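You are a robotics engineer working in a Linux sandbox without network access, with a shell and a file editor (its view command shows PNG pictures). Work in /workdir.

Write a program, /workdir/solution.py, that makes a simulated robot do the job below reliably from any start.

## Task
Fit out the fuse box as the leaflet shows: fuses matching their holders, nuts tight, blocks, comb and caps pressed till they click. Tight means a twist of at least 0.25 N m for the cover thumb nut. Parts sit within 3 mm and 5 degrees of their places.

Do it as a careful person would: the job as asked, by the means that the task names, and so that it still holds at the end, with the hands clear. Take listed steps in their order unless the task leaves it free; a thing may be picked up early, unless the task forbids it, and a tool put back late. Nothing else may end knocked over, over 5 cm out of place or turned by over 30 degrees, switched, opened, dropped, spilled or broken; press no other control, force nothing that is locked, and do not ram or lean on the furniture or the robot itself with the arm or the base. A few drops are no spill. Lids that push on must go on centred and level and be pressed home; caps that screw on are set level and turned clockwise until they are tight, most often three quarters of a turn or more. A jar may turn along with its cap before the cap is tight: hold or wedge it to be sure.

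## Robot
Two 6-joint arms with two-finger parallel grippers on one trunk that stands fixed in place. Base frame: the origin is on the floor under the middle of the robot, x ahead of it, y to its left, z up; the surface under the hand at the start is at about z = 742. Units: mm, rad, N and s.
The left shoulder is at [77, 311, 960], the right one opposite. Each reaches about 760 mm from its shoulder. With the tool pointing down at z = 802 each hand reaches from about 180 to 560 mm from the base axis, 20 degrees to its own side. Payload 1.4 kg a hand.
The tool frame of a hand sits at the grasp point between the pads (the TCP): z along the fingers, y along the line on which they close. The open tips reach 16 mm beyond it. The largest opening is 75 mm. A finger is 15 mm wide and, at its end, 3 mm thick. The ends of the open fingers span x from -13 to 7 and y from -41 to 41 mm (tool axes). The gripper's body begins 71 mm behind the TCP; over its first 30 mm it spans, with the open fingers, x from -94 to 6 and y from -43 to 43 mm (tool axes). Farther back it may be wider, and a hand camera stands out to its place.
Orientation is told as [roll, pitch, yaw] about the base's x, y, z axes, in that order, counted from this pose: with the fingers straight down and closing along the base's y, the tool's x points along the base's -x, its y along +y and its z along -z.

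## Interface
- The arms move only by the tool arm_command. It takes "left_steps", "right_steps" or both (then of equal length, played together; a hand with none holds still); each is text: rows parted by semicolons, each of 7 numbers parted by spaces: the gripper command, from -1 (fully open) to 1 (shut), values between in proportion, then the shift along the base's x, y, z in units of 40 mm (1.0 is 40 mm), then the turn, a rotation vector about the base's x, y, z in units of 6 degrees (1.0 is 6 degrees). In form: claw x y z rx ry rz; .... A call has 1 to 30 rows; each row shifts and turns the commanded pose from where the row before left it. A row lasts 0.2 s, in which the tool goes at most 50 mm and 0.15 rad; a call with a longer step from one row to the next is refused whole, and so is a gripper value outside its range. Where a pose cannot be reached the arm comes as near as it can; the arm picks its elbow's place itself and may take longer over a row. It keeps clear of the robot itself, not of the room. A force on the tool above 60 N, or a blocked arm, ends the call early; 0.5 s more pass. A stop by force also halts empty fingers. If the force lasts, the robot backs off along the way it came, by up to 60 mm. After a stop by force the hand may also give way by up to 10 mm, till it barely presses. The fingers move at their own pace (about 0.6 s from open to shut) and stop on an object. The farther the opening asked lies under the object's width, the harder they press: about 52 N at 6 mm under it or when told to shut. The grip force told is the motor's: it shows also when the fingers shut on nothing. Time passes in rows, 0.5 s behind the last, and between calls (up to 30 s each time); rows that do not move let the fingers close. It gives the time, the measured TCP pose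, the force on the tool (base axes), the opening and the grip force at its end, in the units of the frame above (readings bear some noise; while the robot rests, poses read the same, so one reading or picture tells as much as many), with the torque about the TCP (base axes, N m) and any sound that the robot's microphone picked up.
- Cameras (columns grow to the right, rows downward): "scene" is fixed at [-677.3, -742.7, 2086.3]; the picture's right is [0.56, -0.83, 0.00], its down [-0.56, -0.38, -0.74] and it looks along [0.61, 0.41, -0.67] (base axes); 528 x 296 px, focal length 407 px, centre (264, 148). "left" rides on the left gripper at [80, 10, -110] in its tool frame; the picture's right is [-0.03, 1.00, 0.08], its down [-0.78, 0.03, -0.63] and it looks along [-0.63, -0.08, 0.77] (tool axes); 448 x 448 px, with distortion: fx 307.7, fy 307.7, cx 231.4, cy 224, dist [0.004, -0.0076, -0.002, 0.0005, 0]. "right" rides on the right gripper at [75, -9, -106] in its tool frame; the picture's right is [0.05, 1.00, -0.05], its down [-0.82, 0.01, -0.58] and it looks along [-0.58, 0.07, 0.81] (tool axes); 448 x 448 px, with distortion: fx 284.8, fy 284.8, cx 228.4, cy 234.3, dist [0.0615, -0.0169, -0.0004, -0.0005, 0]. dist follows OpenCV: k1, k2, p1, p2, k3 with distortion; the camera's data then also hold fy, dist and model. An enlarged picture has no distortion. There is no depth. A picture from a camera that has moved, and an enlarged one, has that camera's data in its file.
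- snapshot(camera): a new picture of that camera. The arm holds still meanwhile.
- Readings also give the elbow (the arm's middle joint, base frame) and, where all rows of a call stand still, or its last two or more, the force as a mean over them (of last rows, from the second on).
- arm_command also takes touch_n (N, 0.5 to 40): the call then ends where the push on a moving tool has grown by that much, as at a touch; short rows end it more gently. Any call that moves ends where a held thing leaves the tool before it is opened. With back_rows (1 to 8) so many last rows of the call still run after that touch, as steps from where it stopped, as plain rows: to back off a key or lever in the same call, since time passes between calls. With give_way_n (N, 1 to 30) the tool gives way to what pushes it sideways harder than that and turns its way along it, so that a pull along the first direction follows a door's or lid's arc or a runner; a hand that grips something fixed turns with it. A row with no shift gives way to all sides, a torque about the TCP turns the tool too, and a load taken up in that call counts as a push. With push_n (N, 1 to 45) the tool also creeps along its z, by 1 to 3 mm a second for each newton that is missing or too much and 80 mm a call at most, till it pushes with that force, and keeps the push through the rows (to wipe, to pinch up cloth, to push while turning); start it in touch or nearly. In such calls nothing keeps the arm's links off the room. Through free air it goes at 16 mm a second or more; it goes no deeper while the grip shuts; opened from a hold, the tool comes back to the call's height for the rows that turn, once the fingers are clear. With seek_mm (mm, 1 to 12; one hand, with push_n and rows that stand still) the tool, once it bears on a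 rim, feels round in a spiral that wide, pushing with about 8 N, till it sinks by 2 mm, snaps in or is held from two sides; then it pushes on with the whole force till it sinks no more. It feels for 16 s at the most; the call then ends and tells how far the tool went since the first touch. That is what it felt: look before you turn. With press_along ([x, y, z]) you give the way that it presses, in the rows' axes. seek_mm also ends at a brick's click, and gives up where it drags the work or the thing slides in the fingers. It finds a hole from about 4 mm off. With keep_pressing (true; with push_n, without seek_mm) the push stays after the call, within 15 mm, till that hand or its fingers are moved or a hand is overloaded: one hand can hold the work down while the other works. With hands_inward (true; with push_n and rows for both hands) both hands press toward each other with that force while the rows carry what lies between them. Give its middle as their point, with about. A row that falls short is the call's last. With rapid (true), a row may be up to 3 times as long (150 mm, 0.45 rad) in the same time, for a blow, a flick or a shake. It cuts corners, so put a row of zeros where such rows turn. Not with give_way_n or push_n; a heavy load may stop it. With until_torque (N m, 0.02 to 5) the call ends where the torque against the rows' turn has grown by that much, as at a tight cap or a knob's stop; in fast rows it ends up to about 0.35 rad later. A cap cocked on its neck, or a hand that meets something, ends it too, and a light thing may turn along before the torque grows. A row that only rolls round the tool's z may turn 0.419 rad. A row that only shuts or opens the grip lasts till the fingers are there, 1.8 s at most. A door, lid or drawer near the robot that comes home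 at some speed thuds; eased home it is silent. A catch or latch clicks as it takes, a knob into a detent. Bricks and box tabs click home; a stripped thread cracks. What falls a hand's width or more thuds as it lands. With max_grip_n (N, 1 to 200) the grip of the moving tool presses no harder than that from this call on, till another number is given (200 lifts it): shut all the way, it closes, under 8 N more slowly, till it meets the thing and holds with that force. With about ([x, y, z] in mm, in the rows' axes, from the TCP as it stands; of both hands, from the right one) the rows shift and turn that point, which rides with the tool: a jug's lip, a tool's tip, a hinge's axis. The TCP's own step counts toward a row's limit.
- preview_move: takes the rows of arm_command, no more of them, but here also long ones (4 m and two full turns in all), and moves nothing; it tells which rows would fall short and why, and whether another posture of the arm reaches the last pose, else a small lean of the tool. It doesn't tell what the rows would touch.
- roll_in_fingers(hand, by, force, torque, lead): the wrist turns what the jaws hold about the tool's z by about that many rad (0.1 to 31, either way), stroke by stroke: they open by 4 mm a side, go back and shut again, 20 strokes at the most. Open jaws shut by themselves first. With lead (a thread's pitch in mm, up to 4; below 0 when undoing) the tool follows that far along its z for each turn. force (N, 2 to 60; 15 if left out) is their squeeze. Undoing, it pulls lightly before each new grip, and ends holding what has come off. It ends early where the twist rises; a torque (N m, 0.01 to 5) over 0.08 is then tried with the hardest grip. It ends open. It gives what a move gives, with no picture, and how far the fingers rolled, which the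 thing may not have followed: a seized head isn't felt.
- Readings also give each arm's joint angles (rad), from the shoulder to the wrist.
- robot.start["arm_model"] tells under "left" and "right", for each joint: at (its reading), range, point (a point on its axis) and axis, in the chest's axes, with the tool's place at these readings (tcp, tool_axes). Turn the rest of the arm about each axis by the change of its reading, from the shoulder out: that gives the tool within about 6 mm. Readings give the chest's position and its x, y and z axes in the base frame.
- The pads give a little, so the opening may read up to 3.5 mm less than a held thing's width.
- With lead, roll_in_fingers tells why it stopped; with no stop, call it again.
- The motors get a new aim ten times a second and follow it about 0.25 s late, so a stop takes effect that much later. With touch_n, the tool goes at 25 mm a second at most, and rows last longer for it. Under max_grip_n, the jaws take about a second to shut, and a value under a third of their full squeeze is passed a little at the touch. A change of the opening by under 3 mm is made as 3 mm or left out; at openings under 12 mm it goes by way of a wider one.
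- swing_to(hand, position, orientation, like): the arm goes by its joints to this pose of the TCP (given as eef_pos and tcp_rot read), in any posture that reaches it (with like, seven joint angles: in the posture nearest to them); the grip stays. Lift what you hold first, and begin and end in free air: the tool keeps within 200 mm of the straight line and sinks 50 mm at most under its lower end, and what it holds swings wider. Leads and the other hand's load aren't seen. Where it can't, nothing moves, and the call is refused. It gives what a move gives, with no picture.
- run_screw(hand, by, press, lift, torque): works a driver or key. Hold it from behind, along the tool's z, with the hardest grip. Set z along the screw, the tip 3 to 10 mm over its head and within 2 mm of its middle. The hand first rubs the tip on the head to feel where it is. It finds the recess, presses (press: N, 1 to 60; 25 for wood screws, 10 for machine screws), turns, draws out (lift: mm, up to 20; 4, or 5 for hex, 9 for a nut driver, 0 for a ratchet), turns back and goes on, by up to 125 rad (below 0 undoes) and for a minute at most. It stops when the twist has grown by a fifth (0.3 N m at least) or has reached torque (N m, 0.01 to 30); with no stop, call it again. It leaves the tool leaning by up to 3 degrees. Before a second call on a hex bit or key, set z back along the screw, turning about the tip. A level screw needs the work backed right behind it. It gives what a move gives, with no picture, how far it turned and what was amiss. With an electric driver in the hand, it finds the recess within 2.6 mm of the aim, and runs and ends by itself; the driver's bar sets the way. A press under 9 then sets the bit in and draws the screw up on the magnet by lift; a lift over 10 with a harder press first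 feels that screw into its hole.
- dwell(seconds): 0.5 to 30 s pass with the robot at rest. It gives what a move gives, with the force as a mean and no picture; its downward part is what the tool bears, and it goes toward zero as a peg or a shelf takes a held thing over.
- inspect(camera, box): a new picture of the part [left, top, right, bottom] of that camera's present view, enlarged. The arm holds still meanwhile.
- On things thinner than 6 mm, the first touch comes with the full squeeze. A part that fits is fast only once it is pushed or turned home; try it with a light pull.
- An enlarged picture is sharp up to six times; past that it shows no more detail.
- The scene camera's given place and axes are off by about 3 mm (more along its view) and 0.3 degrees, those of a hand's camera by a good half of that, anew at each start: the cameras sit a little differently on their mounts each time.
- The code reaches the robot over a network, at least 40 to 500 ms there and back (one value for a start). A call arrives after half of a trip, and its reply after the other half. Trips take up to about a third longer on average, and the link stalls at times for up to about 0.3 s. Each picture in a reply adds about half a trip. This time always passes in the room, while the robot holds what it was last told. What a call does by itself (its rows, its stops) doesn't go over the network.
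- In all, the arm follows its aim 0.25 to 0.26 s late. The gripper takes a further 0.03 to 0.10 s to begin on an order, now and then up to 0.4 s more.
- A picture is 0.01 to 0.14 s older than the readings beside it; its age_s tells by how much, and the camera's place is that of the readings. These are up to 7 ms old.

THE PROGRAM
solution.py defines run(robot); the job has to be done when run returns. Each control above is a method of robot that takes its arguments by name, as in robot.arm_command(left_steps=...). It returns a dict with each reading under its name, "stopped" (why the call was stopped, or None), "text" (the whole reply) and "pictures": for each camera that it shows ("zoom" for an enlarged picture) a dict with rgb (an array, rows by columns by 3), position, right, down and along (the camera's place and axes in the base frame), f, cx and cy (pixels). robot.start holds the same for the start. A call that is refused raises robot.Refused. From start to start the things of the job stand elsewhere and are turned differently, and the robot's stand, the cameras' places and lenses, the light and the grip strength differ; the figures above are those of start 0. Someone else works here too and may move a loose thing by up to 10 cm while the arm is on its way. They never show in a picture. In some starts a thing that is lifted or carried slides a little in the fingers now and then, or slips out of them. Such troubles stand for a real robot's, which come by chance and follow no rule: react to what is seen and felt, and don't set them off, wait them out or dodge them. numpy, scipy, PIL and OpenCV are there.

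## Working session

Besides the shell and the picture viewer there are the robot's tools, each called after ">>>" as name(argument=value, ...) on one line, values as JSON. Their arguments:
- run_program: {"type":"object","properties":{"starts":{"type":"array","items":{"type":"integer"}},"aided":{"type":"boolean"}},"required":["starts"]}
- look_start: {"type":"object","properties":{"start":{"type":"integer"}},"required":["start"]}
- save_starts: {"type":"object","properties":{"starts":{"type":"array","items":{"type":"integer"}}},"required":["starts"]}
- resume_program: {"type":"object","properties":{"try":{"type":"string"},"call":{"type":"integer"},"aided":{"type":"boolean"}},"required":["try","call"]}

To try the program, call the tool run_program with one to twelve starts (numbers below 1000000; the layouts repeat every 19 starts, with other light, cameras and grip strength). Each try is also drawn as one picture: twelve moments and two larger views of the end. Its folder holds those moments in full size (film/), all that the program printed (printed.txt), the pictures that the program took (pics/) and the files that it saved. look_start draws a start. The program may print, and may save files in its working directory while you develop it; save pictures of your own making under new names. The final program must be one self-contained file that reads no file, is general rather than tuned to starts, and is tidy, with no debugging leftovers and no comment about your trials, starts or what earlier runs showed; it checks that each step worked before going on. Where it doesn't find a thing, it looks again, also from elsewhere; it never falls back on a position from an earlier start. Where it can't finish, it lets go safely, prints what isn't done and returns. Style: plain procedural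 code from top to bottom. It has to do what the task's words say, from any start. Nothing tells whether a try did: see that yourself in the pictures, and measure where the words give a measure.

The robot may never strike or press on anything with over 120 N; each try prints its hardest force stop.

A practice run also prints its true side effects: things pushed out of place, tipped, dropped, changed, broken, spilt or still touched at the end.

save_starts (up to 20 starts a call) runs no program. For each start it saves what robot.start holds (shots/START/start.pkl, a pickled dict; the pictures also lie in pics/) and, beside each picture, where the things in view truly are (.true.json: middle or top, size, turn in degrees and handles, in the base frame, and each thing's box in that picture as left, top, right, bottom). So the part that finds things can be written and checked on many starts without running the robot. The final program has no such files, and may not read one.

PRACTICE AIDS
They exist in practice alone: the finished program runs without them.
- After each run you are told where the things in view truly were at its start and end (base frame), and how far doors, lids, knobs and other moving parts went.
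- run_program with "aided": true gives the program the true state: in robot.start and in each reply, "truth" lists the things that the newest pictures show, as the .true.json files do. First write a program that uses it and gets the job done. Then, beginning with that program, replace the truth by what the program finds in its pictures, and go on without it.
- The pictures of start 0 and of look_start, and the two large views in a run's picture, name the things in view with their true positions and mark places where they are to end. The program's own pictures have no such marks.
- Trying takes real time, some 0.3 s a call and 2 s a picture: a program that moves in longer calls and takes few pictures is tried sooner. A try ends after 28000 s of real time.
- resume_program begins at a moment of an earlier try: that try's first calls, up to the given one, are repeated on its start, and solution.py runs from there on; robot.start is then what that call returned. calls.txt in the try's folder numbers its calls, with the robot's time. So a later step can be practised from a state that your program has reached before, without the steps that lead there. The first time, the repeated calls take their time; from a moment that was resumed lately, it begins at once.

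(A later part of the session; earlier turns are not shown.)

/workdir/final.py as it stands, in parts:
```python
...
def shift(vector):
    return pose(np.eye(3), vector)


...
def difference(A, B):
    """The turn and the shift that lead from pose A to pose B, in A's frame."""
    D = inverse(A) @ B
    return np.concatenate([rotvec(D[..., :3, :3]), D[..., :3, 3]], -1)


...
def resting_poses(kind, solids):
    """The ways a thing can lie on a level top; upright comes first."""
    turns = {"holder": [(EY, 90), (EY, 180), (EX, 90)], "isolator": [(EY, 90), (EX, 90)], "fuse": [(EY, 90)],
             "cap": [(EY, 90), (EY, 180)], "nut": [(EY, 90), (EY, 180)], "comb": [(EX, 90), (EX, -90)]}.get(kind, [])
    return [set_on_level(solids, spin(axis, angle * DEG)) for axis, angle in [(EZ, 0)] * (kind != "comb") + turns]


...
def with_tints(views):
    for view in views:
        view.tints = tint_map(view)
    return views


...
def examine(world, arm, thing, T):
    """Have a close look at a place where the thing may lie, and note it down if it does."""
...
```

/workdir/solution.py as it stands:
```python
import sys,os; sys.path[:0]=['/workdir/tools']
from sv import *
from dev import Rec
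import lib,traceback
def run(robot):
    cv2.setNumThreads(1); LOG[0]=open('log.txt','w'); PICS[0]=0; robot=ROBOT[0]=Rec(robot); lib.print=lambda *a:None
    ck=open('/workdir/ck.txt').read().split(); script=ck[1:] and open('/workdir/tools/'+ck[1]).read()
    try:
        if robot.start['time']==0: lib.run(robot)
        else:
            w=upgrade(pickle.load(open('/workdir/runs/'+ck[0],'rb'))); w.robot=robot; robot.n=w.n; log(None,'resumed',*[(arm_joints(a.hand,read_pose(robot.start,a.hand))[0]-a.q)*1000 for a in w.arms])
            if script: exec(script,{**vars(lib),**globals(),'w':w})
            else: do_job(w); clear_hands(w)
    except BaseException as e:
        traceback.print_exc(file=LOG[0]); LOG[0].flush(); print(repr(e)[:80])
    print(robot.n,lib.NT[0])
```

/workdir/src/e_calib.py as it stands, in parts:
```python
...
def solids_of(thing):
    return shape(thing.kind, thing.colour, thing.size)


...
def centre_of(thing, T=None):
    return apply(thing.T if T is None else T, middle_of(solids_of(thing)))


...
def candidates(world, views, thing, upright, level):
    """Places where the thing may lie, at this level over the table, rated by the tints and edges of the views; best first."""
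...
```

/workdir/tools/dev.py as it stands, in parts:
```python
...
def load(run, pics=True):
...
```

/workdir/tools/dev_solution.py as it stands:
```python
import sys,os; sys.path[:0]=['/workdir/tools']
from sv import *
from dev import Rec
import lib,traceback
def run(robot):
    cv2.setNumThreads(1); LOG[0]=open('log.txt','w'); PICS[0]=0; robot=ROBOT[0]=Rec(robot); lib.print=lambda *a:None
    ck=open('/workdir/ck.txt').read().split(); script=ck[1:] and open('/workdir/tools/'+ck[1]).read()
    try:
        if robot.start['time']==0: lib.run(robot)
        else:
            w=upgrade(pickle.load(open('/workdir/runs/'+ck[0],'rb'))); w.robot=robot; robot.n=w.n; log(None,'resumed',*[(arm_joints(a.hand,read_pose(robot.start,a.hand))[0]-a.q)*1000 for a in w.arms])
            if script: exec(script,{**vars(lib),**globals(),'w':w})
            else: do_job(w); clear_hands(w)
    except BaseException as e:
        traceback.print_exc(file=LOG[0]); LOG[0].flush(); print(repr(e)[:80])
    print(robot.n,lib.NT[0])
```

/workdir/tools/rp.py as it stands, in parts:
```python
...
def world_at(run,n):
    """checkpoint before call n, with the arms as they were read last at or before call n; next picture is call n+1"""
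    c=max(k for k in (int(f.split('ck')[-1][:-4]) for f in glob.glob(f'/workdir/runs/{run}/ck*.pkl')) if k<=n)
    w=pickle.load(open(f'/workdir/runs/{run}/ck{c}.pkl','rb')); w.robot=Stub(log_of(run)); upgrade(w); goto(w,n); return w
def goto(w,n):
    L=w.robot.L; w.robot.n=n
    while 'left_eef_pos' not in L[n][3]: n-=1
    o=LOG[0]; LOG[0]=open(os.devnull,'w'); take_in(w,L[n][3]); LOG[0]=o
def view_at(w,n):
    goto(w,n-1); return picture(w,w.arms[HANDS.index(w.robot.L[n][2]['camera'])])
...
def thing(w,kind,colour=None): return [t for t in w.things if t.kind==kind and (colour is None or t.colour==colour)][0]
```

>>> run_program(starts=[209,212,213,214,215,217,218,219,220,221,223,227], aided=true)

```text
start 209: the program ran to its end; ended at 141 s after 122 calls; force stops 0; side effects: none; picture: runs/040_start209/film.png
truly, at the start (base frame, mm): blue cartridge fuse middle [261.0, 94.0, 761.0], turned -180.0 degrees; red cartridge fuse middle [489.0, 199.0, 761.0], turned 162.0 degrees; green cartridge fuse middle [432.0, 102.0, 761.0], turned 7.0 degrees; yellow cartridge fuse middle [516.0, 254.0, 761.0], turned -92.0 degrees; fuse box cover middle [516.0, -317.0, 765.0], turned -105.0 degrees; blue fuse holder middle [341.0, 170.0, 753.0], turned -3.0 degrees; fuse cap middle [419.0, -169.0, 753.0], turned 125.0 degrees; red fuse holder middle [413.0, 288.0, 753.0], turned -28.0 degrees; green fuse holder middle [613.0, 391.0, 753.0], turned 39.0 degrees; fuse cap middle [338.0, -144.0, 753.0], turned -1.0 degrees; yellow fuse holder middle [397.0, 24.0, 753.0], turned -1.0 degrees; fuse cap middle [324.0, -281.0, 753.0], turned 19.0 degrees; isolator block middle [494.0, 139.0, 774.0], turned -99.0 degrees; busbar comb middle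 [707.0, 251.0, 747.0], turned 79.0 degrees; cover thumb nut middle [395.0, -278.0, 749.0], turned -25.0 degrees; fuse box base middle [546.0, -45.0, 788.0], turned -93.0 degrees
truly, at the end (base frame, mm): blue cartridge fuse middle [261.0, 94.0, 761.0], turned -180.0 degrees; red cartridge fuse middle [489.0, 199.0, 761.0], turned 162.0 degrees; green cartridge fuse middle [432.0, 102.0, 761.0], turned 7.0 degrees; yellow cartridge fuse middle [516.0, 254.0, 761.0], turned -92.0 degrees; fuse box cover middle [516.0, -317.0, 765.0], turned -105.0 degrees; blue fuse holder middle [341.0, 170.0, 753.0], turned -3.0 degrees; fuse cap middle [419.0, -169.0, 753.0], turned 125.0 degrees; red fuse holder middle [413.0, 288.0, 753.0], turned -28.0 degrees; fuse cap middle [400.0, -518.0, 753.0], turned -1.0 degrees; green fuse holder middle [613.0, 391.0, 753.0], turned 39.0 degrees; fuse cap middle [338.0, -144.0, 753.0], turned -1.0 degrees; yellow fuse holder middle [397.0, 24.0, 753.0], turned -1.0 degrees; fuse cap middle [324.0, -281.0, 753.0], turned 19.0 degrees; isolator block middle [494.0, 139.0, 774.0], turned -99.0 degrees; busbar comb middle [707.0, 251.0, 747.0], turned 79.0 degrees; cover thumb nut middle [395.0, -278.0, 749.0], turned -25.0 degrees
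TypeError("run.<locals>.<lambda>() got an unexpected keyword argument 'file'")
122 0

start 212: the program ran to its end; ended at 167 s after 122 calls; force stops 0; side effects: none; picture: runs/040_start212/film.png
truly, at the start (base frame, mm): blue cartridge fuse middle [473.0, 571.0, 755.0], turned -37.0 degrees; green cartridge fuse middle [426.0, 454.0, 755.0], turned 8.0 degrees; yellow cartridge fuse middle [412.0, 397.0, 755.0], turned -107.0 degrees; fuse box cover middle [609.0, -160.0, 759.0], turned -84.0 degrees; blue fuse holder middle [340.0, 527.0, 747.0], turned -3.0 degrees; fuse cap middle [717.0, -72.0, 746.0], turned -124.0 degrees; red fuse holder middle [420.0, 306.0, 747.0], turned 2.0 degrees; fuse cap middle [741.0, -273.0, 746.0], turned -118.0 degrees; green fuse holder middle [436.0, 81.0, 747.0], turned 138.0 degrees; fuse cap middle [722.0, 179.0, 746.0], turned 4.0 degrees; yellow fuse holder middle [670.0, 605.0, 747.0], turned -149.0 degrees; fuse cap middle [439.0, -301.0, 746.0], turned 118.0 degrees; isolator block middle [520.0, 297.0, 768.0], turned -98.0 degrees; busbar comb middle [506.0, 408.0, 741.0], turned 143.0 degrees; cover thumb nut middle [586.0, -303.0, 743.0], turned -44.0 degrees; cover thumb nut middle [479.0, -46.0, 743.0], turned -47.0 degrees
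truly, at the end (base frame, mm): blue cartridge fuse middle [473.0, 571.0, 755.0], turned -37.0 degrees; green cartridge fuse middle [426.0, 454.0, 755.0], turned 8.0 degrees; yellow cartridge fuse middle [412.0, 397.0, 755.0], turned -107.0 degrees; fuse box cover middle [609.0, -160.0, 759.0], turned -84.0 degrees; blue fuse holder middle [340.0, 527.0, 747.0], turned -3.0 degrees; fuse cap middle [717.0, -72.0, 746.0], turned -124.0 degrees; red fuse holder middle [420.0, 306.0, 747.0], turned 2.0 degrees; fuse cap middle [741.0, -273.0, 746.0], turned -118.0 degrees; green fuse holder middle [436.0, 81.0, 747.0], turned 138.0 degrees; fuse cap middle [722.0, 179.0, 746.0], turned 4.0 degrees; yellow fuse holder middle [670.0, 605.0, 747.0], turned -149.0 degrees; fuse cap middle [439.0, -301.0, 746.0], turned 118.0 degrees; isolator block middle [520.0, 297.0, 768.0], turned -98.0 degrees; busbar comb middle [506.0, 408.0, 741.0], turned 143.0 degrees; cover thumb nut middle [586.0, -303.0, 743.0], turned -44.0 degrees; cover thumb nut middle [479.0, -46.0, 743.0], turned -47.0 degrees
TypeError("run.<locals>.<lambda>() got an unexpected keyword argument 'file'")
122 0

start 213: the program ran to its end; ended at 106 s after 122 calls; force stops 0; side effects: none; picture: runs/040_start213/film.png
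truly, at the start (base frame, mm): blue cartridge fuse middle [466.0, 159.0, 754.0], turned -42.0 degrees; red cartridge fuse middle [722.0, -9.0, 754.0], turned 8.0 degrees; green cartridge fuse middle [601.0, 433.0, 754.0], turned 56.0 degrees; yellow cartridge fuse middle [556.0, 411.0, 754.0], turned -49.0 degrees; fuse box cover middle [580.0, -353.0, 758.0], turned -88.0 degrees; blue fuse holder middle [475.0, 246.0, 746.0], turned -176.0 degrees; fuse cap middle [430.0, -451.0, 746.0], turned -124.0 degrees; red fuse holder middle [446.0, 520.0, 746.0], turned 100.0 degrees; fuse cap middle [477.0, -222.0, 746.0], turned -153.0 degrees; green fuse holder middle [304.0, 306.0, 746.0], turned -128.0 degrees; fuse cap middle [325.0, -197.0, 746.0], turned -29.0 degrees; yellow fuse holder middle [767.0, 249.0, 746.0], turned 162.0 degrees; fuse cap middle [607.0, -219.0, 746.0], turned 101.0 degrees; isolator block middle [382.0, -51.0, 753.0], turned -7.0 degrees; busbar comb middle [328.0, 125.0, 741.0], turned 35.0 degrees; cover thumb nut middle [328.0, -255.0, 743.0], turned 123.0 degrees
truly, at the end (base frame, mm): blue cartridge fuse middle [466.0, 159.0, 754.0], turned -42.0 degrees; green cartridge fuse middle [601.0, 433.0, 754.0], turned 56.0 degrees; yellow cartridge fuse middle [556.0, 411.0, 754.0], turned -49.0 degrees; fuse box cover middle [580.0, -353.0, 758.0], turned -88.0 degrees; blue fuse holder middle [475.0, 246.0, 746.0], turned -176.0 degrees; fuse cap middle [430.0, -451.0, 746.0], turned -124.0 degrees; red fuse holder middle [446.0, 520.0, 746.0], turned 100.0 degrees; fuse cap middle [477.0, -222.0, 746.0], turned -153.0 degrees; green fuse holder middle [304.0, 306.0, 746.0], turned -128.0 degrees; yellow fuse holder middle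 [767.0, 249.0, 746.0], turned 162.0 degrees; isolator block middle [382.0, -51.0, 753.0], turned -7.0 degrees; busbar comb middle [328.0, 125.0, 741.0], turned 35.0 degrees; cover thumb nut middle [515.0, -520.0, 743.0], turned 50.0 degrees
TypeError("run.<locals>.<lambda>() got an unexpected keyword argument 'file'")
122 0

start 214: the program ran to its end; ended at 95 s after 122 calls; force stops 0; side effects: none; picture: runs/040_start214/film.png
truly, at the start (base frame, mm): blue cartridge fuse middle [733.0, 16.0, 757.0], turned -9.0 degrees; red cartridge fuse middle [492.0, 129.0, 757.0], turned -172.0 degrees; green cartridge fuse middle [456.0, 78.0, 757.0], turned -96.0 degrees; yellow cartridge fuse middle [394.0, 99.0, 757.0], turned 77.0 degrees; fuse box cover middle [668.0, -246.0, 761.0], turned -89.0 degrees; blue fuse holder middle [413.0, -9.0, 749.0], turned 0.0 degrees; fuse cap middle [393.0, -211.0, 749.0], turned -148.0 degrees; red fuse holder middle [552.0, 258.0, 765.0], turned -40.0 degrees; fuse cap middle [579.0, -382.0, 749.0], turned 7.0 degrees; green fuse holder middle [575.0, 362.0, 749.0], turned 9.0 degrees; fuse cap middle [527.0, -289.0, 749.0], turned 71.0 degrees; yellow fuse holder middle [382.0, 236.0, 749.0], turned 22.0 degrees; fuse cap middle [416.0, -132.0, 749.0], turned 152.0 degrees; isolator block middle [441.0, 401.0, 756.0], turned 136.0 degrees; busbar comb middle [785.0, 381.0, 744.0], turned 86.0 degrees; cover thumb nut middle [714.0, -407.0, 745.0], turned -53.0 degrees
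truly, at the end (base frame, mm): blue cartridge fuse middle [733.0, 16.0, 757.0], turned -9.0 degrees; red cartridge fuse middle [492.0, 129.0, 757.0], turned -172.0 degrees; green cartridge fuse middle [456.0, 78.0, 757.0], turned -96.0 degrees; yellow cartridge fuse middle [394.0, 99.0, 757.0], turned 77.0 degrees; fuse box cover middle [668.0, -246.0, 761.0], turned -89.0 degrees; blue fuse holder middle [413.0, -9.0, 749.0], turned 0.0 degrees; fuse cap middle [393.0, -211.0, 749.0], turned -148.0 degrees; red fuse holder middle [552.0, 258.0, 765.0], turned -40.0 degrees; fuse cap middle [579.0, -382.0, 749.0], turned 7.0 degrees; green fuse holder middle [575.0, 362.0, 749.0], turned 9.0 degrees; fuse cap middle [527.0, -289.0, 749.0], turned 71.0 degrees; yellow fuse holder middle [382.0, 236.0, 749.0], turned 22.0 degrees; fuse cap middle [416.0, -132.0, 749.0], turned 152.0 degrees; isolator block middle [441.0, 401.0, 756.0], turned 136.0 degrees; busbar comb middle [785.0, 381.0, 744.0], turned 86.0 degrees; cover thumb nut middle [714.0, -407.0, 745.0], turned -53.0 degrees
TypeError("run.<locals>.<lambda>() got an unexpected keyword argument 'file'")
122 0

start 215: the program ran to its end; ended at 132 s after 122 calls; force stops 0; side effects: none; picture: runs/040_start215/film.png
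truly, at the start (base frame, mm): blue cartridge fuse middle [673.0, 128.0, 758.0], turned -53.0 degrees; red cartridge fuse middle [638.0, 451.0, 758.0], turned -80.0 degrees; green cartridge fuse middle [482.0, 462.0, 758.0], turned -132.0 degrees; yellow cartridge fuse middle [316.0, 428.0, 758.0], turned -157.0 degrees; fuse box cover middle [547.0, -213.0, 761.0], turned -83.0 degrees; blue fuse holder middle [407.0, 320.0, 749.0], turned -101.0 degrees; fuse cap middle [382.0, -352.0, 749.0], turned 175.0 degrees; red fuse holder middle [364.0, -6.0, 749.0], turned -11.0 degrees; fuse cap middle [407.0, -193.0, 749.0], turned -40.0 degrees; green fuse holder middle [287.0, 322.0, 749.0], turned -173.0 degrees; fuse cap middle [341.0, -150.0, 749.0], turned 174.0 degrees; yellow fuse holder middle [624.0, 502.0, 749.0], turned -89.0 degrees; isolator block middle [360.0, 192.0, 770.0], turned -83.0 degrees; busbar comb middle [415.0, 411.0, 744.0], turned -179.0 degrees; cover thumb nut middle [660.0, -97.0, 746.0], turned -155.0 degrees; cover thumb nut middle [719.0, -310.0, 746.0], turned 145.0 degrees
truly, at the end (base frame, mm): blue cartridge fuse middle [673.0, 128.0, 758.0], turned -53.0 degrees; red cartridge fuse middle [638.0, 451.0, 758.0], turned -80.0 degrees; green cartridge fuse middle [482.0, 462.0, 758.0], turned -132.0 degrees; yellow cartridge fuse middle [316.0, 428.0, 758.0], turned -157.0 degrees; fuse box cover middle [547.0, -213.0, 761.0], turned -83.0 degrees; blue fuse holder middle [407.0, 320.0, 749.0], turned -101.0 degrees; fuse cap middle [382.0, -352.0, 749.0], turned 175.0 degrees; red fuse holder middle [364.0, -6.0, 749.0], turned -11.0 degrees; fuse cap middle [407.0, -193.0, 749.0], turned -40.0 degrees; green fuse holder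 middle [287.0, 322.0, 749.0], turned -173.0 degrees; fuse cap middle [341.0, -150.0, 749.0], turned 174.0 degrees; yellow fuse holder middle [624.0, 502.0, 749.0], turned -89.0 degrees; isolator block middle [360.0, 192.0, 770.0], turned -83.0 degrees; busbar comb middle [415.0, 411.0, 744.0], turned -179.0 degrees; cover thumb nut middle [660.0, -97.0, 746.0], turned -155.0 degrees
TypeError("run.<locals>.<lambda>() got an unexpected keyword argument 'file'")
122 0

start 217: the program ran to its end; ended at 119 s after 122 calls; force stops 0; side effects: none; picture: runs/040_start217/film.png
truly, at the start (base frame, mm): blue cartridge fuse middle [485.0, 189.0, 759.0], turned -123.0 degrees; green cartridge fuse middle [682.0, 160.0, 759.0], turned -91.0 degrees; yellow cartridge fuse middle [459.0, 144.0, 759.0], turned 46.0 degrees; fuse box cover middle [579.0, -288.0, 763.0], turned 89.0 degrees; blue fuse holder middle [484.0, 270.0, 752.0], turned -86.0 degrees; fuse cap middle [369.0, -67.0, 751.0], turned -5.0 degrees; red fuse holder middle [333.0, 34.0, 752.0], turned -58.0 degrees; fuse cap middle [352.0, -408.0, 751.0], turned -93.0 degrees; green fuse holder middle [357.0, 128.0, 752.0], turned -24.0 degrees; fuse cap middle [411.0, -332.0, 751.0], turned 60.0 degrees; yellow fuse holder middle [364.0, 368.0, 752.0], turned -32.0 degrees; fuse cap middle [347.0, -318.0, 751.0], turned 55.0 degrees; isolator block middle [748.0, 167.0, 758.0], turned -89.0 degrees; busbar comb middle [278.0, 202.0, 746.0], turned -44.0 degrees; cover thumb nut middle [381.0, -237.0, 748.0], turned 12.0 degrees; cover thumb nut middle [439.0, -239.0, 748.0], turned -106.0 degrees
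truly, at the end (base frame, mm): blue cartridge fuse middle [485.0, 189.0, 759.0], turned -123.0 degrees; yellow cartridge fuse middle [459.0, 144.0, 759.0], turned 46.0 degrees; fuse box cover middle [579.0, -288.0, 763.0], turned 89.0 degrees; blue fuse holder middle [484.0, 270.0, 752.0], turned -86.0 degrees; fuse cap middle [352.0, -408.0, 751.0], turned -93.0 degrees; green fuse holder middle [357.0, 128.0, 752.0], turned -24.0 degrees; fuse cap middle [411.0, -332.0, 751.0], turned 60.0 degrees; yellow fuse holder middle [364.0, 368.0, 752.0], turned -32.0 degrees; fuse cap middle [347.0, -318.0, 751.0], turned 55.0 degrees; isolator block middle [748.0, 167.0, 758.0], turned -89.0 degrees; busbar comb middle [278.0, 202.0, 746.0], turned -44.0 degrees; cover thumb nut middle [439.0, -239.0, 748.0], turned -106.0 degrees
TypeError("run.<locals>.<lambda>() got an unexpected keyword argument 'file'")
122 0

start 218: the program ran to its end; ended at 93 s after 122 calls; force stops 0; side effects: none; picture: runs/040_start218/film.png
truly, at the start (base frame, mm): blue cartridge fuse middle [446.0, 204.0, 757.0], turned -54.0 degrees; red cartridge fuse middle [718.0, 393.0, 757.0], turned -163.0 degrees; green cartridge fuse middle [465.0, 340.0, 757.0], turned -19.0 degrees; fuse box cover middle [596.0, -255.0, 761.0], turned -102.0 degrees; blue fuse holder middle [386.0, 376.0, 748.0], turned -2.0 degrees; fuse cap middle [414.0, -99.0, 748.0], turned 169.0 degrees; red fuse holder middle [401.0, -8.0, 748.0], turned -14.0 degrees; fuse cap middle [580.0, -397.0, 748.0], turned 165.0 degrees; green fuse holder middle [484.0, 237.0, 748.0], turned 26.0 degrees; fuse cap middle [629.0, -475.0, 748.0], turned -167.0 degrees; yellow fuse holder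 middle [535.0, 548.0, 748.0], turned 73.0 degrees; fuse cap middle [529.0, -447.0, 748.0], turned -32.0 degrees; isolator block middle [370.0, 159.0, 756.0], turned 15.0 degrees; busbar comb middle [772.0, 295.0, 742.0], turned -37.0 degrees; cover thumb nut middle [740.0, -73.0, 744.0], turned 41.0 degrees; cover thumb nut middle [386.0, -162.0, 744.0], turned 145.0 degrees
truly, at the end (base frame, mm): blue cartridge fuse middle [446.0, 204.0, 757.0], turned -54.0 degrees; red cartridge fuse middle [718.0, 393.0, 757.0], turned -163.0 degrees; green cartridge fuse middle [465.0, 340.0, 757.0], turned -19.0 degrees; fuse box cover middle [596.0, -255.0, 761.0], turned -102.0 degrees; blue fuse holder middle [386.0, 376.0, 748.0], turned -2.0 degrees; fuse cap middle [414.0, -99.0, 748.0], turned 169.0 degrees; red fuse holder middle [401.0, -8.0, 748.0], turned -14.0 degrees; fuse cap middle [580.0, -397.0, 748.0], turned 165.0 degrees; green fuse holder middle [484.0, 237.0, 748.0], turned 26.0 degrees; fuse cap middle [629.0, -475.0, 748.0], turned -167.0 degrees; yellow fuse holder middle [535.0, 548.0, 748.0], turned 73.0 degrees; fuse cap middle [529.0, -447.0, 748.0], turned -32.0 degrees; isolator block middle [370.0, 159.0, 756.0], turned 15.0 degrees; busbar comb middle [772.0, 295.0, 742.0], turned -37.0 degrees; cover thumb nut middle [740.0, -73.0, 744.0], turned 41.0 degrees; cover thumb nut middle [386.0, -162.0, 744.0], turned 145.0 degrees
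TypeError("run.<locals>.<lambda>() got an unexpected keyword argument 'file'")
122 0

start 219: the program ran to its end; ended at 172 s after 122 calls; force stops 0; side effects: none; picture: runs/040_start219/film.png
truly, at the start (base frame, mm): blue cartridge fuse middle [443.0, 184.0, 758.0], turned -99.0 degrees; red cartridge fuse middle [440.0, 147.0, 758.0], turned -121.0 degrees; green cartridge fuse middle [598.0, 105.0, 758.0], turned -86.0 degrees; yellow cartridge fuse middle [384.0, -169.0, 758.0], turned 21.0 degrees; fuse box cover middle [528.0, -295.0, 762.0], turned -76.0 degrees; blue fuse holder middle [300.0, 2.0, 750.0], turned 27.0 degrees; fuse cap middle [613.0, -184.0, 750.0], turned 59.0 degrees; red fuse holder middle [338.0, 147.0, 766.0], turned -97.0 degrees; fuse cap middle [327.0, -79.0, 750.0], turned -89.0 degrees; green fuse holder middle [299.0, 245.0, 750.0], turned 55.0 degrees; fuse cap middle [289.0, -195.0, 750.0], turned -4.0 degrees; yellow fuse holder middle [601.0, 458.0, 750.0], turned 161.0 degrees; fuse cap middle [224.0, -346.0, 750.0], turned -160.0 degrees; isolator block middle [343.0, 397.0, 757.0], turned -66.0 degrees; busbar comb middle [684.0, 288.0, 745.0], turned -75.0 degrees; cover thumb nut middle [316.0, -226.0, 747.0], turned 65.0 degrees
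truly, at the end (base frame, mm): red cartridge fuse middle [440.0, 147.0, 758.0], turned -121.0 degrees; green cartridge fuse middle [598.0, 105.0, 758.0], turned -86.0 degrees; yellow cartridge fuse middle [384.0, -169.0, 758.0], turned 21.0 degrees; fuse box cover middle [528.0, -295.0, 762.0], turned -76.0 degrees; blue fuse holder middle [300.0, 2.0, 750.0], turned 27.0 degrees; fuse cap middle [613.0, -184.0, 750.0], turned 59.0 degrees; red fuse holder middle [338.0, 147.0, 766.0], turned -97.0 degrees; fuse cap middle [327.0, -79.0, 750.0], turned -89.0 degrees; green fuse holder middle [299.0, 245.0, 750.0], turned 55.0 degrees; fuse cap middle [289.0, -195.0, 750.0], turned -4.0 degrees; yellow fuse holder middle [601.0, 458.0, 750.0], turned 161.0 degrees; fuse cap middle [224.0, -346.0, 750.0], turned -160.0 degrees; isolator block middle [343.0, 397.0, 757.0], turned -66.0 degrees; cover thumb nut middle [316.0, -226.0, 747.0], turned 65.0 degrees; cover thumb nut middle [462.0, -554.0, 747.0], turned 18.0 degrees
TypeError("run.<locals>.<lambda>() got an unexpected keyword argument 'file'")
122 0

start 220: the program ran to its end; ended at 116 s after 122 calls; force stops 0; side effects: none; picture: runs/040_start220/film.png
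truly, at the start (base frame, mm): blue cartridge fuse middle [381.0, 353.0, 765.0], turned -52.0 degrees; red cartridge fuse middle [498.0, 405.0, 765.0], turned 25.0 degrees; yellow cartridge fuse middle [549.0, 394.0, 765.0], turned -34.0 degrees; fuse box cover middle [646.0, -351.0, 768.0], turned -19.0 degrees; blue fuse holder middle [503.0, 512.0, 757.0], turned 102.0 degrees; fuse cap middle [367.0, -470.0, 757.0], turned -142.0 degrees; red fuse holder middle [274.0, 423.0, 757.0], turned 167.0 degrees; fuse cap middle [370.0, -265.0, 757.0], turned -176.0 degrees; green fuse holder middle [360.0, 169.0, 757.0], turned -22.0 degrees; fuse cap middle [443.0, -490.0, 757.0], turned -37.0 degrees; yellow fuse holder middle [652.0, 17.0, 757.0], turned -179.0 degrees; fuse cap middle [427.0, -167.0, 757.0], turned -111.0 degrees; isolator block middle [284.0, 284.0, 763.0], turned -112.0 degrees; busbar comb middle [606.0, 348.0, 751.0], turned -84.0 degrees; cover thumb nut middle [625.0, -228.0, 753.0], turned 179.0 degrees; cover thumb nut middle [395.0, -57.0, 753.0], turned -157.0 degrees
truly, at the end (base frame, mm): blue cartridge fuse middle [381.0, 353.0, 765.0], turned -52.0 degrees; red cartridge fuse middle [498.0, 405.0, 765.0], turned 25.0 degrees; yellow cartridge fuse middle [549.0, 394.0, 765.0], turned -34.0 degrees; fuse box cover middle [646.0, -351.0, 768.0], turned -19.0 degrees; blue fuse holder middle [503.0, 512.0, 757.0], turned 102.0 degrees; fuse cap middle [367.0, -470.0, 757.0], turned -142.0 degrees; red fuse holder middle [274.0, 423.0, 757.0], turned 167.0 degrees; green fuse holder middle [360.0, 169.0, 757.0], turned -22.0 degrees; fuse cap middle [443.0, -490.0, 757.0], turned -37.0 degrees; yellow fuse holder middle [652.0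, 17.0, 757.0], turned -179.0 degrees; fuse cap middle [427.0, -167.0, 757.0], turned -111.0 degrees; isolator block middle [284.0, 284.0, 763.0], turned -112.0 degrees; busbar comb middle [606.0, 348.0, 751.0], turned -84.0 degrees; cover thumb nut middle [625.0, -228.0, 753.0], turned 179.0 degrees; cover thumb nut middle [395.0, -57.0, 753.0], turned -157.0 degrees
TypeError("run.<locals>.<lambda>() got an unexpected keyword argument 'file'")
122 0

start 221: the program ran to its end; ended at 105 s after 122 calls; force stops 0; side effects: none; picture: runs/040_start221/film.png
truly, at the start (base frame, mm): blue cartridge fuse middle [477.0, 283.0, 753.0], turned 169.0 degrees; red cartridge fuse middle [689.0, -109.0, 753.0], turned -171.0 degrees; green cartridge fuse middle [687.0, 54.0, 753.0], turned -167.0 degrees; yellow cartridge fuse middle [471.0, 384.0, 753.0], turned -135.0 degrees; fuse box cover middle [615.0, -296.0, 757.0], turned -108.0 degrees; blue fuse holder middle [348.0, 65.0, 744.0], turned -168.0 degrees; fuse cap middle [715.0, -50.0, 744.0], turned 118.0 degrees; red fuse holder middle [533.0, 380.0, 744.0], turned -175.0 degrees; fuse cap middle [745.0, -437.0, 744.0], turned -105.0 degrees; green fuse holder middle [382.0, 313.0, 744.0], turned 70.0 degrees; fuse cap middle [409.0, -439.0, 744.0], turned -74.0 degrees; yellow fuse holder middle [452.0, 505.0, 744.0], turned 134.0 degrees; isolator block middle [512.0, 194.0, 752.0], turned -174.0 degrees; busbar comb middle [698.0, 445.0, 738.0], turned -132.0 degrees; cover thumb nut middle [433.0, -189.0, 741.0], turned 24.0 degrees; cover thumb nut middle [599.0, -504.0, 741.0], turned -12.0 degrees
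truly, at the end (base frame, mm): blue cartridge fuse middle [477.0, 283.0, 753.0], turned 169.0 degrees; red cartridge fuse middle [689.0, -109.0, 753.0], turned -171.0 degrees; yellow cartridge fuse middle [471.0, 384.0, 753.0], turned -135.0 degrees; fuse box cover middle [615.0, -296.0, 757.0], turned -108.0 degrees; blue fuse holder middle [348.0, 65.0, 744.0], turned -168.0 degrees; fuse cap middle [715.0, -50.0, 744.0], turned 118.0 degrees; red fuse holder middle [533.0, 380.0, 744.0], turned -175.0 degrees; fuse cap middle [745.0, -437.0, 744.0], turned -105.0 degrees; green fuse holder middle [382.0, 313.0, 744.0], turned 70.0 degrees; fuse cap middle [409.0, -439.0, 744.0], turned -74.0 degrees; yellow fuse holder middle [452.0, 505.0, 744.0], turned 134.0 degrees; fuse cap middle [442.0, -308.0, 744.0], turned -47.0 degrees; isolator block middle [512.0, 194.0, 752.0], turned -174.0 degrees; busbar comb middle [698.0, 445.0, 738.0], turned -132.0 degrees; cover thumb nut middle [433.0, -189.0, 741.0], turned 24.0 degrees; cover thumb nut middle [599.0, -504.0, 741.0], turned -12.0 degrees
TypeError("run.<locals>.<lambda>() got an unexpected keyword argument 'file'")
122 0

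start 223: the program ran to its end; ended at 129 s after 122 calls; force stops 0; side effects: none; picture: runs/040_start223/film.png
truly, at the start (base frame, mm): blue cartridge fuse middle [318.0, -67.0, 750.0], turned -119.0 degrees; red cartridge fuse middle [479.0, 218.0, 750.0], turned -174.0 degrees; green cartridge fuse middle [535.0, 149.0, 750.0], turned -119.0 degrees; yellow cartridge fuse middle [526.0, 351.0, 750.0], turned -32.0 degrees; fuse box cover middle [515.0, -287.0, 753.0], turned -95.0 degrees; blue fuse holder middle [319.0, 328.0, 741.0], turned 46.0 degrees; fuse cap middle [288.0, -270.0, 741.0], turned -157.0 degrees; red fuse holder middle [574.0, 493.0, 741.0], turned 153.0 degrees; fuse cap middle [691.0, -459.0, 741.0], turned -118.0 degrees; green fuse holder middle [253.0, 72.0, 741.0], turned -34.0 degrees; fuse cap middle [516.0, -520.0, 741.0], turned 18.0 degrees; yellow fuse holder middle [467.0, 336.0, 741.0], turned -16.0 degrees; fuse cap middle [329.0, -363.0, 741.0], turned -48.0 degrees; isolator block middle [466.0, 154.0, 762.0], turned -82.0 degrees; busbar comb middle [767.0, 329.0, 736.0], turned 156.0 degrees; cover thumb nut middle [371.0, -230.0, 738.0], turned -117.0 degrees
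truly, at the end (base frame, mm): red cartridge fuse middle [479.0, 218.0, 750.0], turned -174.0 degrees; green cartridge fuse middle [535.0, 149.0, 750.0], turned -119.0 degrees; yellow cartridge fuse middle [526.0, 351.0, 750.0], turned -32.0 degrees; fuse box cover middle [515.0, -287.0, 753.0], turned -95.0 degrees; blue fuse holder middle [319.0, 328.0, 741.0], turned 46.0 degrees; red fuse holder middle [574.0, 493.0, 741.0], turned 153.0 degrees; fuse cap middle [691.0, -459.0, 741.0], turned -118.0 degrees; green fuse holder middle [253.0, 72.0, 741.0], turned -34.0 degrees; fuse cap middle [516.0, -520.0, 741.0], turned 18.0 degrees; yellow fuse holder middle [467.0, 336.0, 741.0], turned -16.0 degrees; fuse cap middle [329.0, -363.0, 741.0], turned -48.0 degrees; isolator block middle [466.0, 154.0, 762.0], turned -82.0 degrees; busbar comb middle [767.0, 329.0, 736.0], turned 156.0 degrees; cover thumb nut middle [330.0, -21.0, 738.0], turned 46.0 degrees
TypeError("run.<locals>.<lambda>() got an unexpected keyword argument 'file'")
122 0

start 227: the program ran to its end; ended at 92 s after 122 calls; force stops 0; side effects: none; picture: runs/040_start227/film.png
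truly, at the start (base frame, mm): blue cartridge fuse middle [413.0, -144.0, 748.0], turned 130.0 degrees; red cartridge fuse middle [660.0, -213.0, 748.0], turned 111.0 degrees; green cartridge fuse middle [762.0, 299.0, 748.0], turned 129.0 degrees; fuse box cover middle [673.0, -402.0, 752.0], turned -112.0 degrees; blue fuse holder middle [487.0, 155.0, 741.0], turned -69.0 degrees; fuse cap middle [394.0, -478.0, 740.0], turned -56.0 degrees; red fuse holder middle [394.0, 19.0, 741.0], turned 169.0 degrees; fuse cap middle [413.0, -359.0, 740.0], turned 91.0 degrees; green fuse holder middle [508.0, 64.0, 756.0], turned 79.0 degrees; fuse cap middle [458.0, -377.0, 740.0], turned -26.0 degrees; yellow fuse holder middle [361.0, 207.0, 741.0], turned 115.0 degrees; fuse cap middle [461.0, -519.0, 740.0], turned 123.0 degrees; isolator block middle [436.0, 329.0, 760.0], turned 78.0 degrees; busbar comb middle [491.0, 444.0, 735.0], turned 37.0 degrees; cover thumb nut middle [236.0, -457.0, 737.0], turned -157.0 degrees; cover thumb nut middle [441.0, -315.0, 737.0], turned 93.0 degrees
truly, at the end (base frame, mm): green cartridge fuse middle [762.0, 299.0, 748.0], turned 129.0 degrees; fuse box cover middle [673.0, -402.0, 752.0], turned -112.0 degrees; blue fuse holder middle [487.0, 155.0, 741.0], turned -69.0 degrees; fuse cap middle [394.0, -478.0, 740.0], turned -56.0 degrees; red fuse holder middle [394.0, 19.0, 741.0], turned 169.0 degrees; fuse cap middle [413.0, -359.0, 740.0], turned 91.0 degrees; green fuse holder middle [508.0, 64.0, 756.0], turned 79.0 degrees; fuse cap middle [458.0, -377.0, 740.0], turned -26.0 degrees; yellow fuse holder middle [361.0, 207.0, 741.0], turned 115.0 degrees; fuse cap middle [461.0, -519.0, 740.0], turned 123.0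 degrees; isolator block middle [436.0, 329.0, 760.0], turned 78.0 degrees; busbar comb middle [491.0, 444.0, 735.0], turned 37.0 degrees; cover thumb nut middle [236.0, -457.0, 737.0], turned -157.0 degrees; cover thumb nut middle [441.0, -315.0, 737.0], turned 93.0 degrees
TypeError("run.<locals>.<lambda>() got an unexpected keyword argument 'file'")
122 0
```

```bash
cd /workdir; rm -rf runs/040_*; sed -i 's/; lib.print=lambda \*a:None/; lib.print=lambda *a,**k:k and print(*a,**k)/' tools/dev_solution.py; cp tools/dev_solution.py solution.py; cat > /tmp/t5.py <<'EOF'
import sys; sys.path[:0]=['/workdir/tools']
from rp import *
lib.print=lambda *a,**k:k and print(*a,**k)
w=world_at('039_start197',2126); t=[t for t in w.things if t.kind=='nut' and t.seat is None][0]
T=shift((367,-366,w.table_z))@resting_poses('nut',solids_of(t))[0]; t0=time.time(); examine(w,w.arms[1],t,T); print(t.T[2],time.time()-t0)
w=world_at('039_start207',1055); t=thing(w,'cover'); t.ends_known=False
T=pickle.load(open('runs/039_start207/ck1056.pkl','rb')).things[2].T; examine(w,w.arms[1],t,T); print(difference(T,t.T))
# raised search: hide a mounted cap and look for it on top of the assembly
w=world_at('039_start197',1140); vs=with_tints([view_at(w,n) for n in range(1139,1144) if w.robot.L[n][1]=='inspect']); t=[t for t in w.things if t.kind=='nut'][0]; print(len(vs),centre_of(t)); t.T=None; t.seat=None
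for lv in LEVELS: t0=time.time(); print(lv,[(centre_of(t,g.T).round(),round(g.score,2)) for g in candidates(w,vs,t,False,lv*w.size)][:3],round(time.time()-t0,1))
EOF
python3 /tmp/t5.py
```

```text
 nut examine .56 [367 -366 743] [1.2 2.0 -0.3] 
 nut rather nut -1.0 .74 
[ -0.     0.    -1.   749.85] 0.5362429618835449Traceback (most recent call last):
  File "/tmp/t5.py", line 7, in <module>
    T=pickle.load(open('runs/039_start207/ck1056.pkl','rb')).things[2].T; examine(w,w.arms[1],t,T); print(difference(T,t.T))
                  ~~~~^^^^^^^^^^^^^^^^^^^^^^^^^^^^^^^^^^^^^
FileNotFoundError: [Errno 2] No such file or directory: 'runs/039_start207/ck1056.pkl'
```

```bash
cd /workdir; python3 - <<'EOF'
s=open('/tmp/t5.py').read()
s=s.replace("T=pickle.load(open('runs/039_start207/ck1056.pkl','rb')).things[2].T; examine(w,w.arms[1],t,T); print(difference(T,t.T))",
"t.T=None; vs=with_tints([view_at(w,n) for n in range(1050,1055) if w.robot.L[n][1]=='inspect']); T=candidates(w,vs,t,False,0)[0].T; goto(w,1055); examine(w,w.arms[1],t,T); print(difference(T,t.T))")
open('/tmp/t5.py','w').write(s)
EOF
python3 /tmp/t5.py 2>&1 | tail -9
```

```text
[ -0.     0.    -1.   749.85] 0.4700500965118408
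 cove examine .71 [659 -408 760] [0.3 2.0 0.2] 
 cove ends .01 .92 
[-0.    0.   -3.14  1.98 -0.45  0.06]
3 [526.57  40.48 813.84]
0 [(array([ 383., -309.,  743.]), np.float64(0.78)), (array([ 383., -309.,  743.]), np.float64(0.78)), (array([ 383., -309.,  743.]), np.float64(0.77))] 0.5
21 [] 0.5
30.0 [] 0.5
75.15 [(array([526.,  38., 818.]), np.float64(0.67))] 0.5
```

>>> run_program(starts=[209,212,213,214,218,227], aided=true)

```text
start 209: the program ran to its end; ended at 2762 s after 1652 calls; force stops 0; side effects: none; picture: runs/041_start209/film.png
truly, at the start (base frame, mm): blue cartridge fuse middle [261.0, 94.0, 761.0], turned -180.0 degrees; red cartridge fuse middle [489.0, 199.0, 761.0], turned 162.0 degrees; green cartridge fuse middle [432.0, 102.0, 761.0], turned 7.0 degrees; yellow cartridge fuse middle [516.0, 254.0, 761.0], turned -92.0 degrees; fuse box cover middle [516.0, -317.0, 765.0], turned -105.0 degrees; blue fuse holder middle [341.0, 170.0, 753.0], turned -3.0 degrees; fuse cap middle [419.0, -169.0, 753.0], turned 125.0 degrees; red fuse holder middle [413.0, 288.0, 753.0], turned -28.0 degrees; green fuse holder middle [613.0, 391.0, 753.0], turned 39.0 degrees; fuse cap middle [338.0, -144.0, 753.0], turned -1.0 degrees; yellow fuse holder middle [397.0, 24.0, 753.0], turned -1.0 degrees; fuse cap middle [324.0, -281.0, 753.0], turned 19.0 degrees; isolator block middle [494.0, 139.0, 774.0], turned -99.0 degrees; busbar comb middle [707.0, 251.0, 747.0], turned 79.0 degrees; cover thumb nut middle [395.0, -278.0, 749.0], turned -25.0 degrees; fuse box base middle [546.0, -45.0, 788.0], turned -93.0 degrees
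truly, at the end (base frame, mm): 
1652 6

start 212: the program ran to its end; ended at 703 s after 357 calls; force stops 0; side effects: none; picture: runs/041_start212/film.png
truly, at the start (base frame, mm): blue cartridge fuse middle [473.0, 571.0, 755.0], turned -37.0 degrees; green cartridge fuse middle [426.0, 454.0, 755.0], turned 8.0 degrees; yellow cartridge fuse middle [412.0, 397.0, 755.0], turned -107.0 degrees; fuse box cover middle [609.0, -160.0, 759.0], turned -84.0 degrees; blue fuse holder middle [340.0, 527.0, 747.0], turned -3.0 degrees; fuse cap middle [717.0, -72.0, 746.0], turned -124.0 degrees; red fuse holder middle [420.0, 306.0, 747.0], turned 2.0 degrees; fuse cap middle [741.0, -273.0, 746.0], turned -118.0 degrees; green fuse holder middle [436.0, 81.0, 747.0], turned 138.0 degrees; fuse cap middle [722.0, 179.0, 746.0], turned 4.0 degrees; yellow fuse holder middle [670.0, 605.0, 747.0], turned -149.0 degrees; fuse cap middle [439.0, -301.0, 746.0], turned 118.0 degrees; isolator block middle [520.0, 297.0, 768.0], turned -98.0 degrees; busbar comb middle [506.0, 408.0, 741.0], turned 143.0 degrees; cover thumb nut middle [586.0, -303.0, 743.0], turned -44.0 degrees; cover thumb nut middle [479.0, -46.0, 743.0], turned -47.0 degrees
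truly, at the end (base frame, mm): blue cartridge fuse middle [473.0, 571.0, 755.0], turned -37.0 degrees; red cartridge fuse middle [744.0, 141.0, 755.0], turned 169.0 degrees; green cartridge fuse middle [426.0, 454.0, 755.0], turned 8.0 degrees; yellow cartridge fuse middle [412.0, 397.0, 755.0], turned -107.0 degrees; fuse box cover middle [609.0, -160.0, 759.0], turned -84.0 degrees; blue fuse holder middle [340.0, 527.0, 747.0], turned -3.0 degrees; fuse cap middle [717.0, -72.0, 746.0], turned -124.0 degrees; red fuse holder middle [420.0, 306.0, 747.0], turned 2.0 degrees; fuse cap middle [741.0, -273.0, 746.0], turned -118.0 degrees; green fuse holder middle [348.0, -380.0, 763.0], turned -122.0 degrees; fuse cap middle [722.0, 179.0, 746.0], turned 4.0 degrees; yellow fuse holder middle [715.0, 649.0, 747.0], turned -133.0 degrees; fuse cap middle [439.0, -301.0, 746.0], turned 118.0 degrees; isolator block middle [520.0, 297.0, 768.0], turned -98.0 degrees; busbar comb middle [506.0, 408.0, 741.0], turned 143.0 degrees; cover thumb nut middle [586.0, -303.0, 743.0], turned -44.0 degrees
357 6

start 213: the program ran to its end; ended at 2750 s after 1769 calls; force stops 0; side effects: none; picture: runs/041_start213/film.png
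truly, at the start (base frame, mm): blue cartridge fuse middle [466.0, 159.0, 754.0], turned -42.0 degrees; red cartridge fuse middle [722.0, -9.0, 754.0], turned 8.0 degrees; green cartridge fuse middle [601.0, 433.0, 754.0], turned 56.0 degrees; yellow cartridge fuse middle [556.0, 411.0, 754.0], turned -49.0 degrees; fuse box cover middle [580.0, -353.0, 758.0], turned -88.0 degrees; blue fuse holder middle [475.0, 246.0, 746.0], turned -176.0 degrees; fuse cap middle [430.0, -451.0, 746.0], turned -124.0 degrees; red fuse holder middle [446.0, 520.0, 746.0], turned 100.0 degrees; fuse cap middle [477.0, -222.0, 746.0], turned -153.0 degrees; green fuse holder middle [304.0, 306.0, 746.0], turned -128.0 degrees; fuse cap middle [325.0, -197.0, 746.0], turned -29.0 degrees; yellow fuse holder middle [767.0, 249.0, 746.0], turned 162.0 degrees; fuse cap middle [607.0, -219.0, 746.0], turned 101.0 degrees; isolator block middle [382.0, -51.0, 753.0], turned -7.0 degrees; busbar comb middle [328.0, 125.0, 741.0], turned 35.0 degrees; cover thumb nut middle [328.0, -255.0, 743.0], turned 123.0 degrees
truly, at the end (base frame, mm): blue cartridge fuse middle [588.0, -32.0, 807.0], turned -27.0 degrees; green cartridge fuse middle [601.0, -79.0, 815.0], turned -45.0 degrees; yellow cartridge fuse middle [568.0, -92.0, 807.0], turned 26.0 degrees; fuse box cover middle [585.0, -46.0, 801.0], turned -109.0 degrees; blue fuse holder middle [589.0, -32.0, 786.0], turned -109.0 degrees; fuse cap middle [575.0, -73.0, 822.0], turned -113.0 degrees; red fuse holder middle [582.0, -53.0, 785.0], turned -109.0 degrees; fuse cap middle [569.0, -93.0, 822.0], turned 38.0 degrees; green fuse holder middle [575.0, -73.0, 785.0], turned -109.0 degrees; fuse cap middle [589.0, -32.0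, 822.0], turned -124.0 degrees; yellow fuse holder middle [569.0, -93.0, 785.0], turned -109.0 degrees; fuse cap middle [582.0, -53.0, 822.0], turned 159.0 degrees; isolator block middle [598.0, -6.0, 790.0], turned -109.0 degrees; busbar comb middle [617.0, -61.0, 793.0], turned -109.0 degrees; cover thumb nut middle [611.0, 31.0, 816.0], turned -152.0 degrees; cover thumb nut middle [558.0, -123.0, 816.0], turned 66.0 degrees
1769 4

start 214: the program ran to its end; ended at 4885 s after 3000 calls; force stops 0; side effects: none; picture: runs/041_start214/film.png
truly, at the start (base frame, mm): blue cartridge fuse middle [733.0, 16.0, 757.0], turned -9.0 degrees; red cartridge fuse middle [492.0, 129.0, 757.0], turned -172.0 degrees; green cartridge fuse middle [456.0, 78.0, 757.0], turned -96.0 degrees; yellow cartridge fuse middle [394.0, 99.0, 757.0], turned 77.0 degrees; fuse box cover middle [668.0, -246.0, 761.0], turned -89.0 degrees; blue fuse holder middle [413.0, -9.0, 749.0], turned 0.0 degrees; fuse cap middle [393.0, -211.0, 749.0], turned -148.0 degrees; red fuse holder middle [552.0, 258.0, 765.0], turned -40.0 degrees; fuse cap middle [579.0, -382.0, 749.0], turned 7.0 degrees; green fuse holder middle [575.0, 362.0, 749.0], turned 9.0 degrees; fuse cap middle [527.0, -289.0, 749.0], turned 71.0 degrees; yellow fuse holder middle [382.0, 236.0, 749.0], turned 22.0 degrees; fuse cap middle [416.0, -132.0, 749.0], turned 152.0 degrees; isolator block middle [441.0, 401.0, 756.0], turned 136.0 degrees; busbar comb middle [785.0, 381.0, 744.0], turned 86.0 degrees; cover thumb nut middle [714.0, -407.0, 745.0], turned -53.0 degrees
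truly, at the end (base frame, mm): blue cartridge fuse middle [338.0, 9.0, 744.0], turned -10.0 degrees; red cartridge fuse middle [318.0, 323.0, 757.0], turned 129.0 degrees; green cartridge fuse middle [360.0, 456.0, 757.0], turned 124.0 degrees; yellow cartridge fuse middle [352.0, 383.0, 757.0], turned 132.0 degrees; fuse box cover middle [501.0, 26.0, 805.0], turned -92.0 degrees; blue fuse holder middle [502.0, 40.0, 789.0], turned -91.0 degrees; red fuse holder middle [501.0, 18.0, 789.0], turned -91.0 degrees; fuse cap middle [579.0, -382.0, 749.0], turned 7.0 degrees; green fuse holder middle [501.0, -4.0, 789.0], turned -91.0 degrees; yellow fuse holder middle [500.0, -25.0, 789.0], turned -91.0 degrees; isolator block middle [502.0, 68.0, 794.0], turned -91.0 degrees; busbar comb middle [538.0, 21.0, 797.0], turned -91.0 degrees; cover thumb nut middle [499.0, -59.0, 821.0], turned 176.0 degrees; cover thumb nut middle [503.0, 109.0, 821.0], turned -36.0 degrees; fuse box base middle [501.0, 25.0, 783.0], turned -91.0 degrees; fuse rack middle [679.0, 290.0, 748.0], turned -92.0 degrees
SystemExit('too many calls')
3001 6

start 218: the program ran to its end; ended at 3735 s after 2594 calls; force stops 0; side effects: fusebox comb is still touched; picture: runs/041_start218/film.png
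truly, at the start (base frame, mm): blue cartridge fuse middle [446.0, 204.0, 757.0], turned -54.0 degrees; red cartridge fuse middle [718.0, 393.0, 757.0], turned -163.0 degrees; green cartridge fuse middle [465.0, 340.0, 757.0], turned -19.0 degrees; fuse box cover middle [596.0, -255.0, 761.0], turned -102.0 degrees; blue fuse holder middle [386.0, 376.0, 748.0], turned -2.0 degrees; fuse cap middle [414.0, -99.0, 748.0], turned 169.0 degrees; red fuse holder middle [401.0, -8.0, 748.0], turned -14.0 degrees; fuse cap middle [580.0, -397.0, 748.0], turned 165.0 degrees; green fuse holder middle [484.0, 237.0, 748.0], turned 26.0 degrees; fuse cap middle [629.0, -475.0, 748.0], turned -167.0 degrees; yellow fuse holder middle [535.0, 548.0, 748.0], turned 73.0 degrees; fuse cap middle [529.0, -447.0, 748.0], turned -32.0 degrees; isolator block middle [370.0, 159.0, 756.0], turned 15.0 degrees; busbar comb middle [772.0, 295.0, 742.0], turned -37.0 degrees; cover thumb nut middle [740.0, -73.0, 744.0], turned 41.0 degrees; cover thumb nut middle [386.0, -162.0, 744.0], turned 145.0 degrees
truly, at the end (base frame, mm): blue cartridge fuse middle [446.0, 204.0, 757.0], turned -54.0 degrees; red cartridge fuse middle [718.0, 393.0, 757.0], turned -163.0 degrees; green cartridge fuse middle [465.0, 340.0, 757.0], turned -19.0 degrees; fuse box cover middle [596.0, -255.0, 761.0], turned -102.0 degrees; blue fuse holder middle [485.0, 46.0, 791.0], turned -81.0 degrees; fuse cap middle [359.0, -381.0, 748.0], turned -37.0 degrees; red fuse holder middle [488.0, 23.0, 791.0], turned -81.0 degrees; fuse cap middle [580.0, -397.0, 748.0], turned 165.0 degrees; green fuse holder middle [492.0, 0.0, 791.0], turned -81.0 degrees; fuse cap middle [629.0, -475.0, 748.0], turned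 -167.0 degrees; yellow fuse holder middle [496.0, -23.0, 791.0], turned -81.0 degrees; fuse cap middle [529.0, -447.0, 748.0], turned -32.0 degrees; isolator block middle [481.0, 76.0, 796.0], turned -81.0 degrees; busbar comb middle [378.0, 6.0, 927.0], turned -179.0 degrees; cover thumb nut middle [307.0, -442.0, 744.0], turned 48.0 degrees; cover thumb nut middle [386.0, -162.0, 744.0], turned 145.0 degrees
SystemExit('too many troubles')
2594 8

start 227: the program ran to its end; ended at 2197 s after 1617 calls; force stops 0; side effects: none; picture: runs/041_start227/film.png
truly, at the start (base frame, mm): blue cartridge fuse middle [413.0, -144.0, 748.0], turned 130.0 degrees; red cartridge fuse middle [660.0, -213.0, 748.0], turned 111.0 degrees; green cartridge fuse middle [762.0, 299.0, 748.0], turned 129.0 degrees; fuse box cover middle [673.0, -402.0, 752.0], turned -112.0 degrees; blue fuse holder middle [487.0, 155.0, 741.0], turned -69.0 degrees; fuse cap middle [394.0, -478.0, 740.0], turned -56.0 degrees; red fuse holder middle [394.0, 19.0, 741.0], turned 169.0 degrees; fuse cap middle [413.0, -359.0, 740.0], turned 91.0 degrees; green fuse holder middle [508.0, 64.0, 756.0], turned 79.0 degrees; fuse cap middle [458.0, -377.0, 740.0], turned -26.0 degrees; yellow fuse holder middle [361.0, 207.0, 741.0], turned 115.0 degrees; fuse cap middle [461.0, -519.0, 740.0], turned 123.0 degrees; isolator block middle [436.0, 329.0, 760.0], turned 78.0 degrees; busbar comb middle [491.0, 444.0, 735.0], turned 37.0 degrees; cover thumb nut middle [236.0, -457.0, 737.0], turned -157.0 degrees; cover thumb nut middle [441.0, -315.0, 737.0], turned 93.0 degrees
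truly, at the end (base frame, mm): red cartridge fuse middle [660.0, -213.0, 748.0], turned 111.0 degrees; green cartridge fuse middle [762.0, 299.0, 748.0], turned 129.0 degrees; yellow cartridge fuse middle [675.0, -28.0, 748.0], turned 81.0 degrees; fuse box cover middle [488.0, -93.0, 795.0], turned -91.0 degrees; blue fuse holder middle [488.0, -78.0, 780.0], turned -91.0 degrees; fuse cap middle [394.0, -478.0, 740.0], turned -56.0 degrees; red fuse holder middle [487.0, -100.0, 780.0], turned -91.0 degrees; fuse cap middle [413.0, -359.0, 740.0], turned 91.0 degrees; green fuse holder middle [486.0, -121.0, 780.0], turned -91.0 degrees; fuse cap middle [458.0, -377.0, 740.0], turned -26.0 degrees; yellow fuse holder middle [487.0, -142.0, 780.0], turned -91.0 degrees; fuse cap middle [461.0, -519.0, 740.0], turned 123.0 degrees; isolator block middle [488.0, -51.0, 784.0], turned -91.0 degrees; busbar comb middle [523.0, -97.0, 787.0], turned -91.0 degrees; cover thumb nut middle [236.0, -457.0, 737.0], turned -157.0 degrees; cover thumb nut middle [441.0, -315.0, 737.0], turned 93.0 degrees
SystemExit('too many troubles')
1617 8
```

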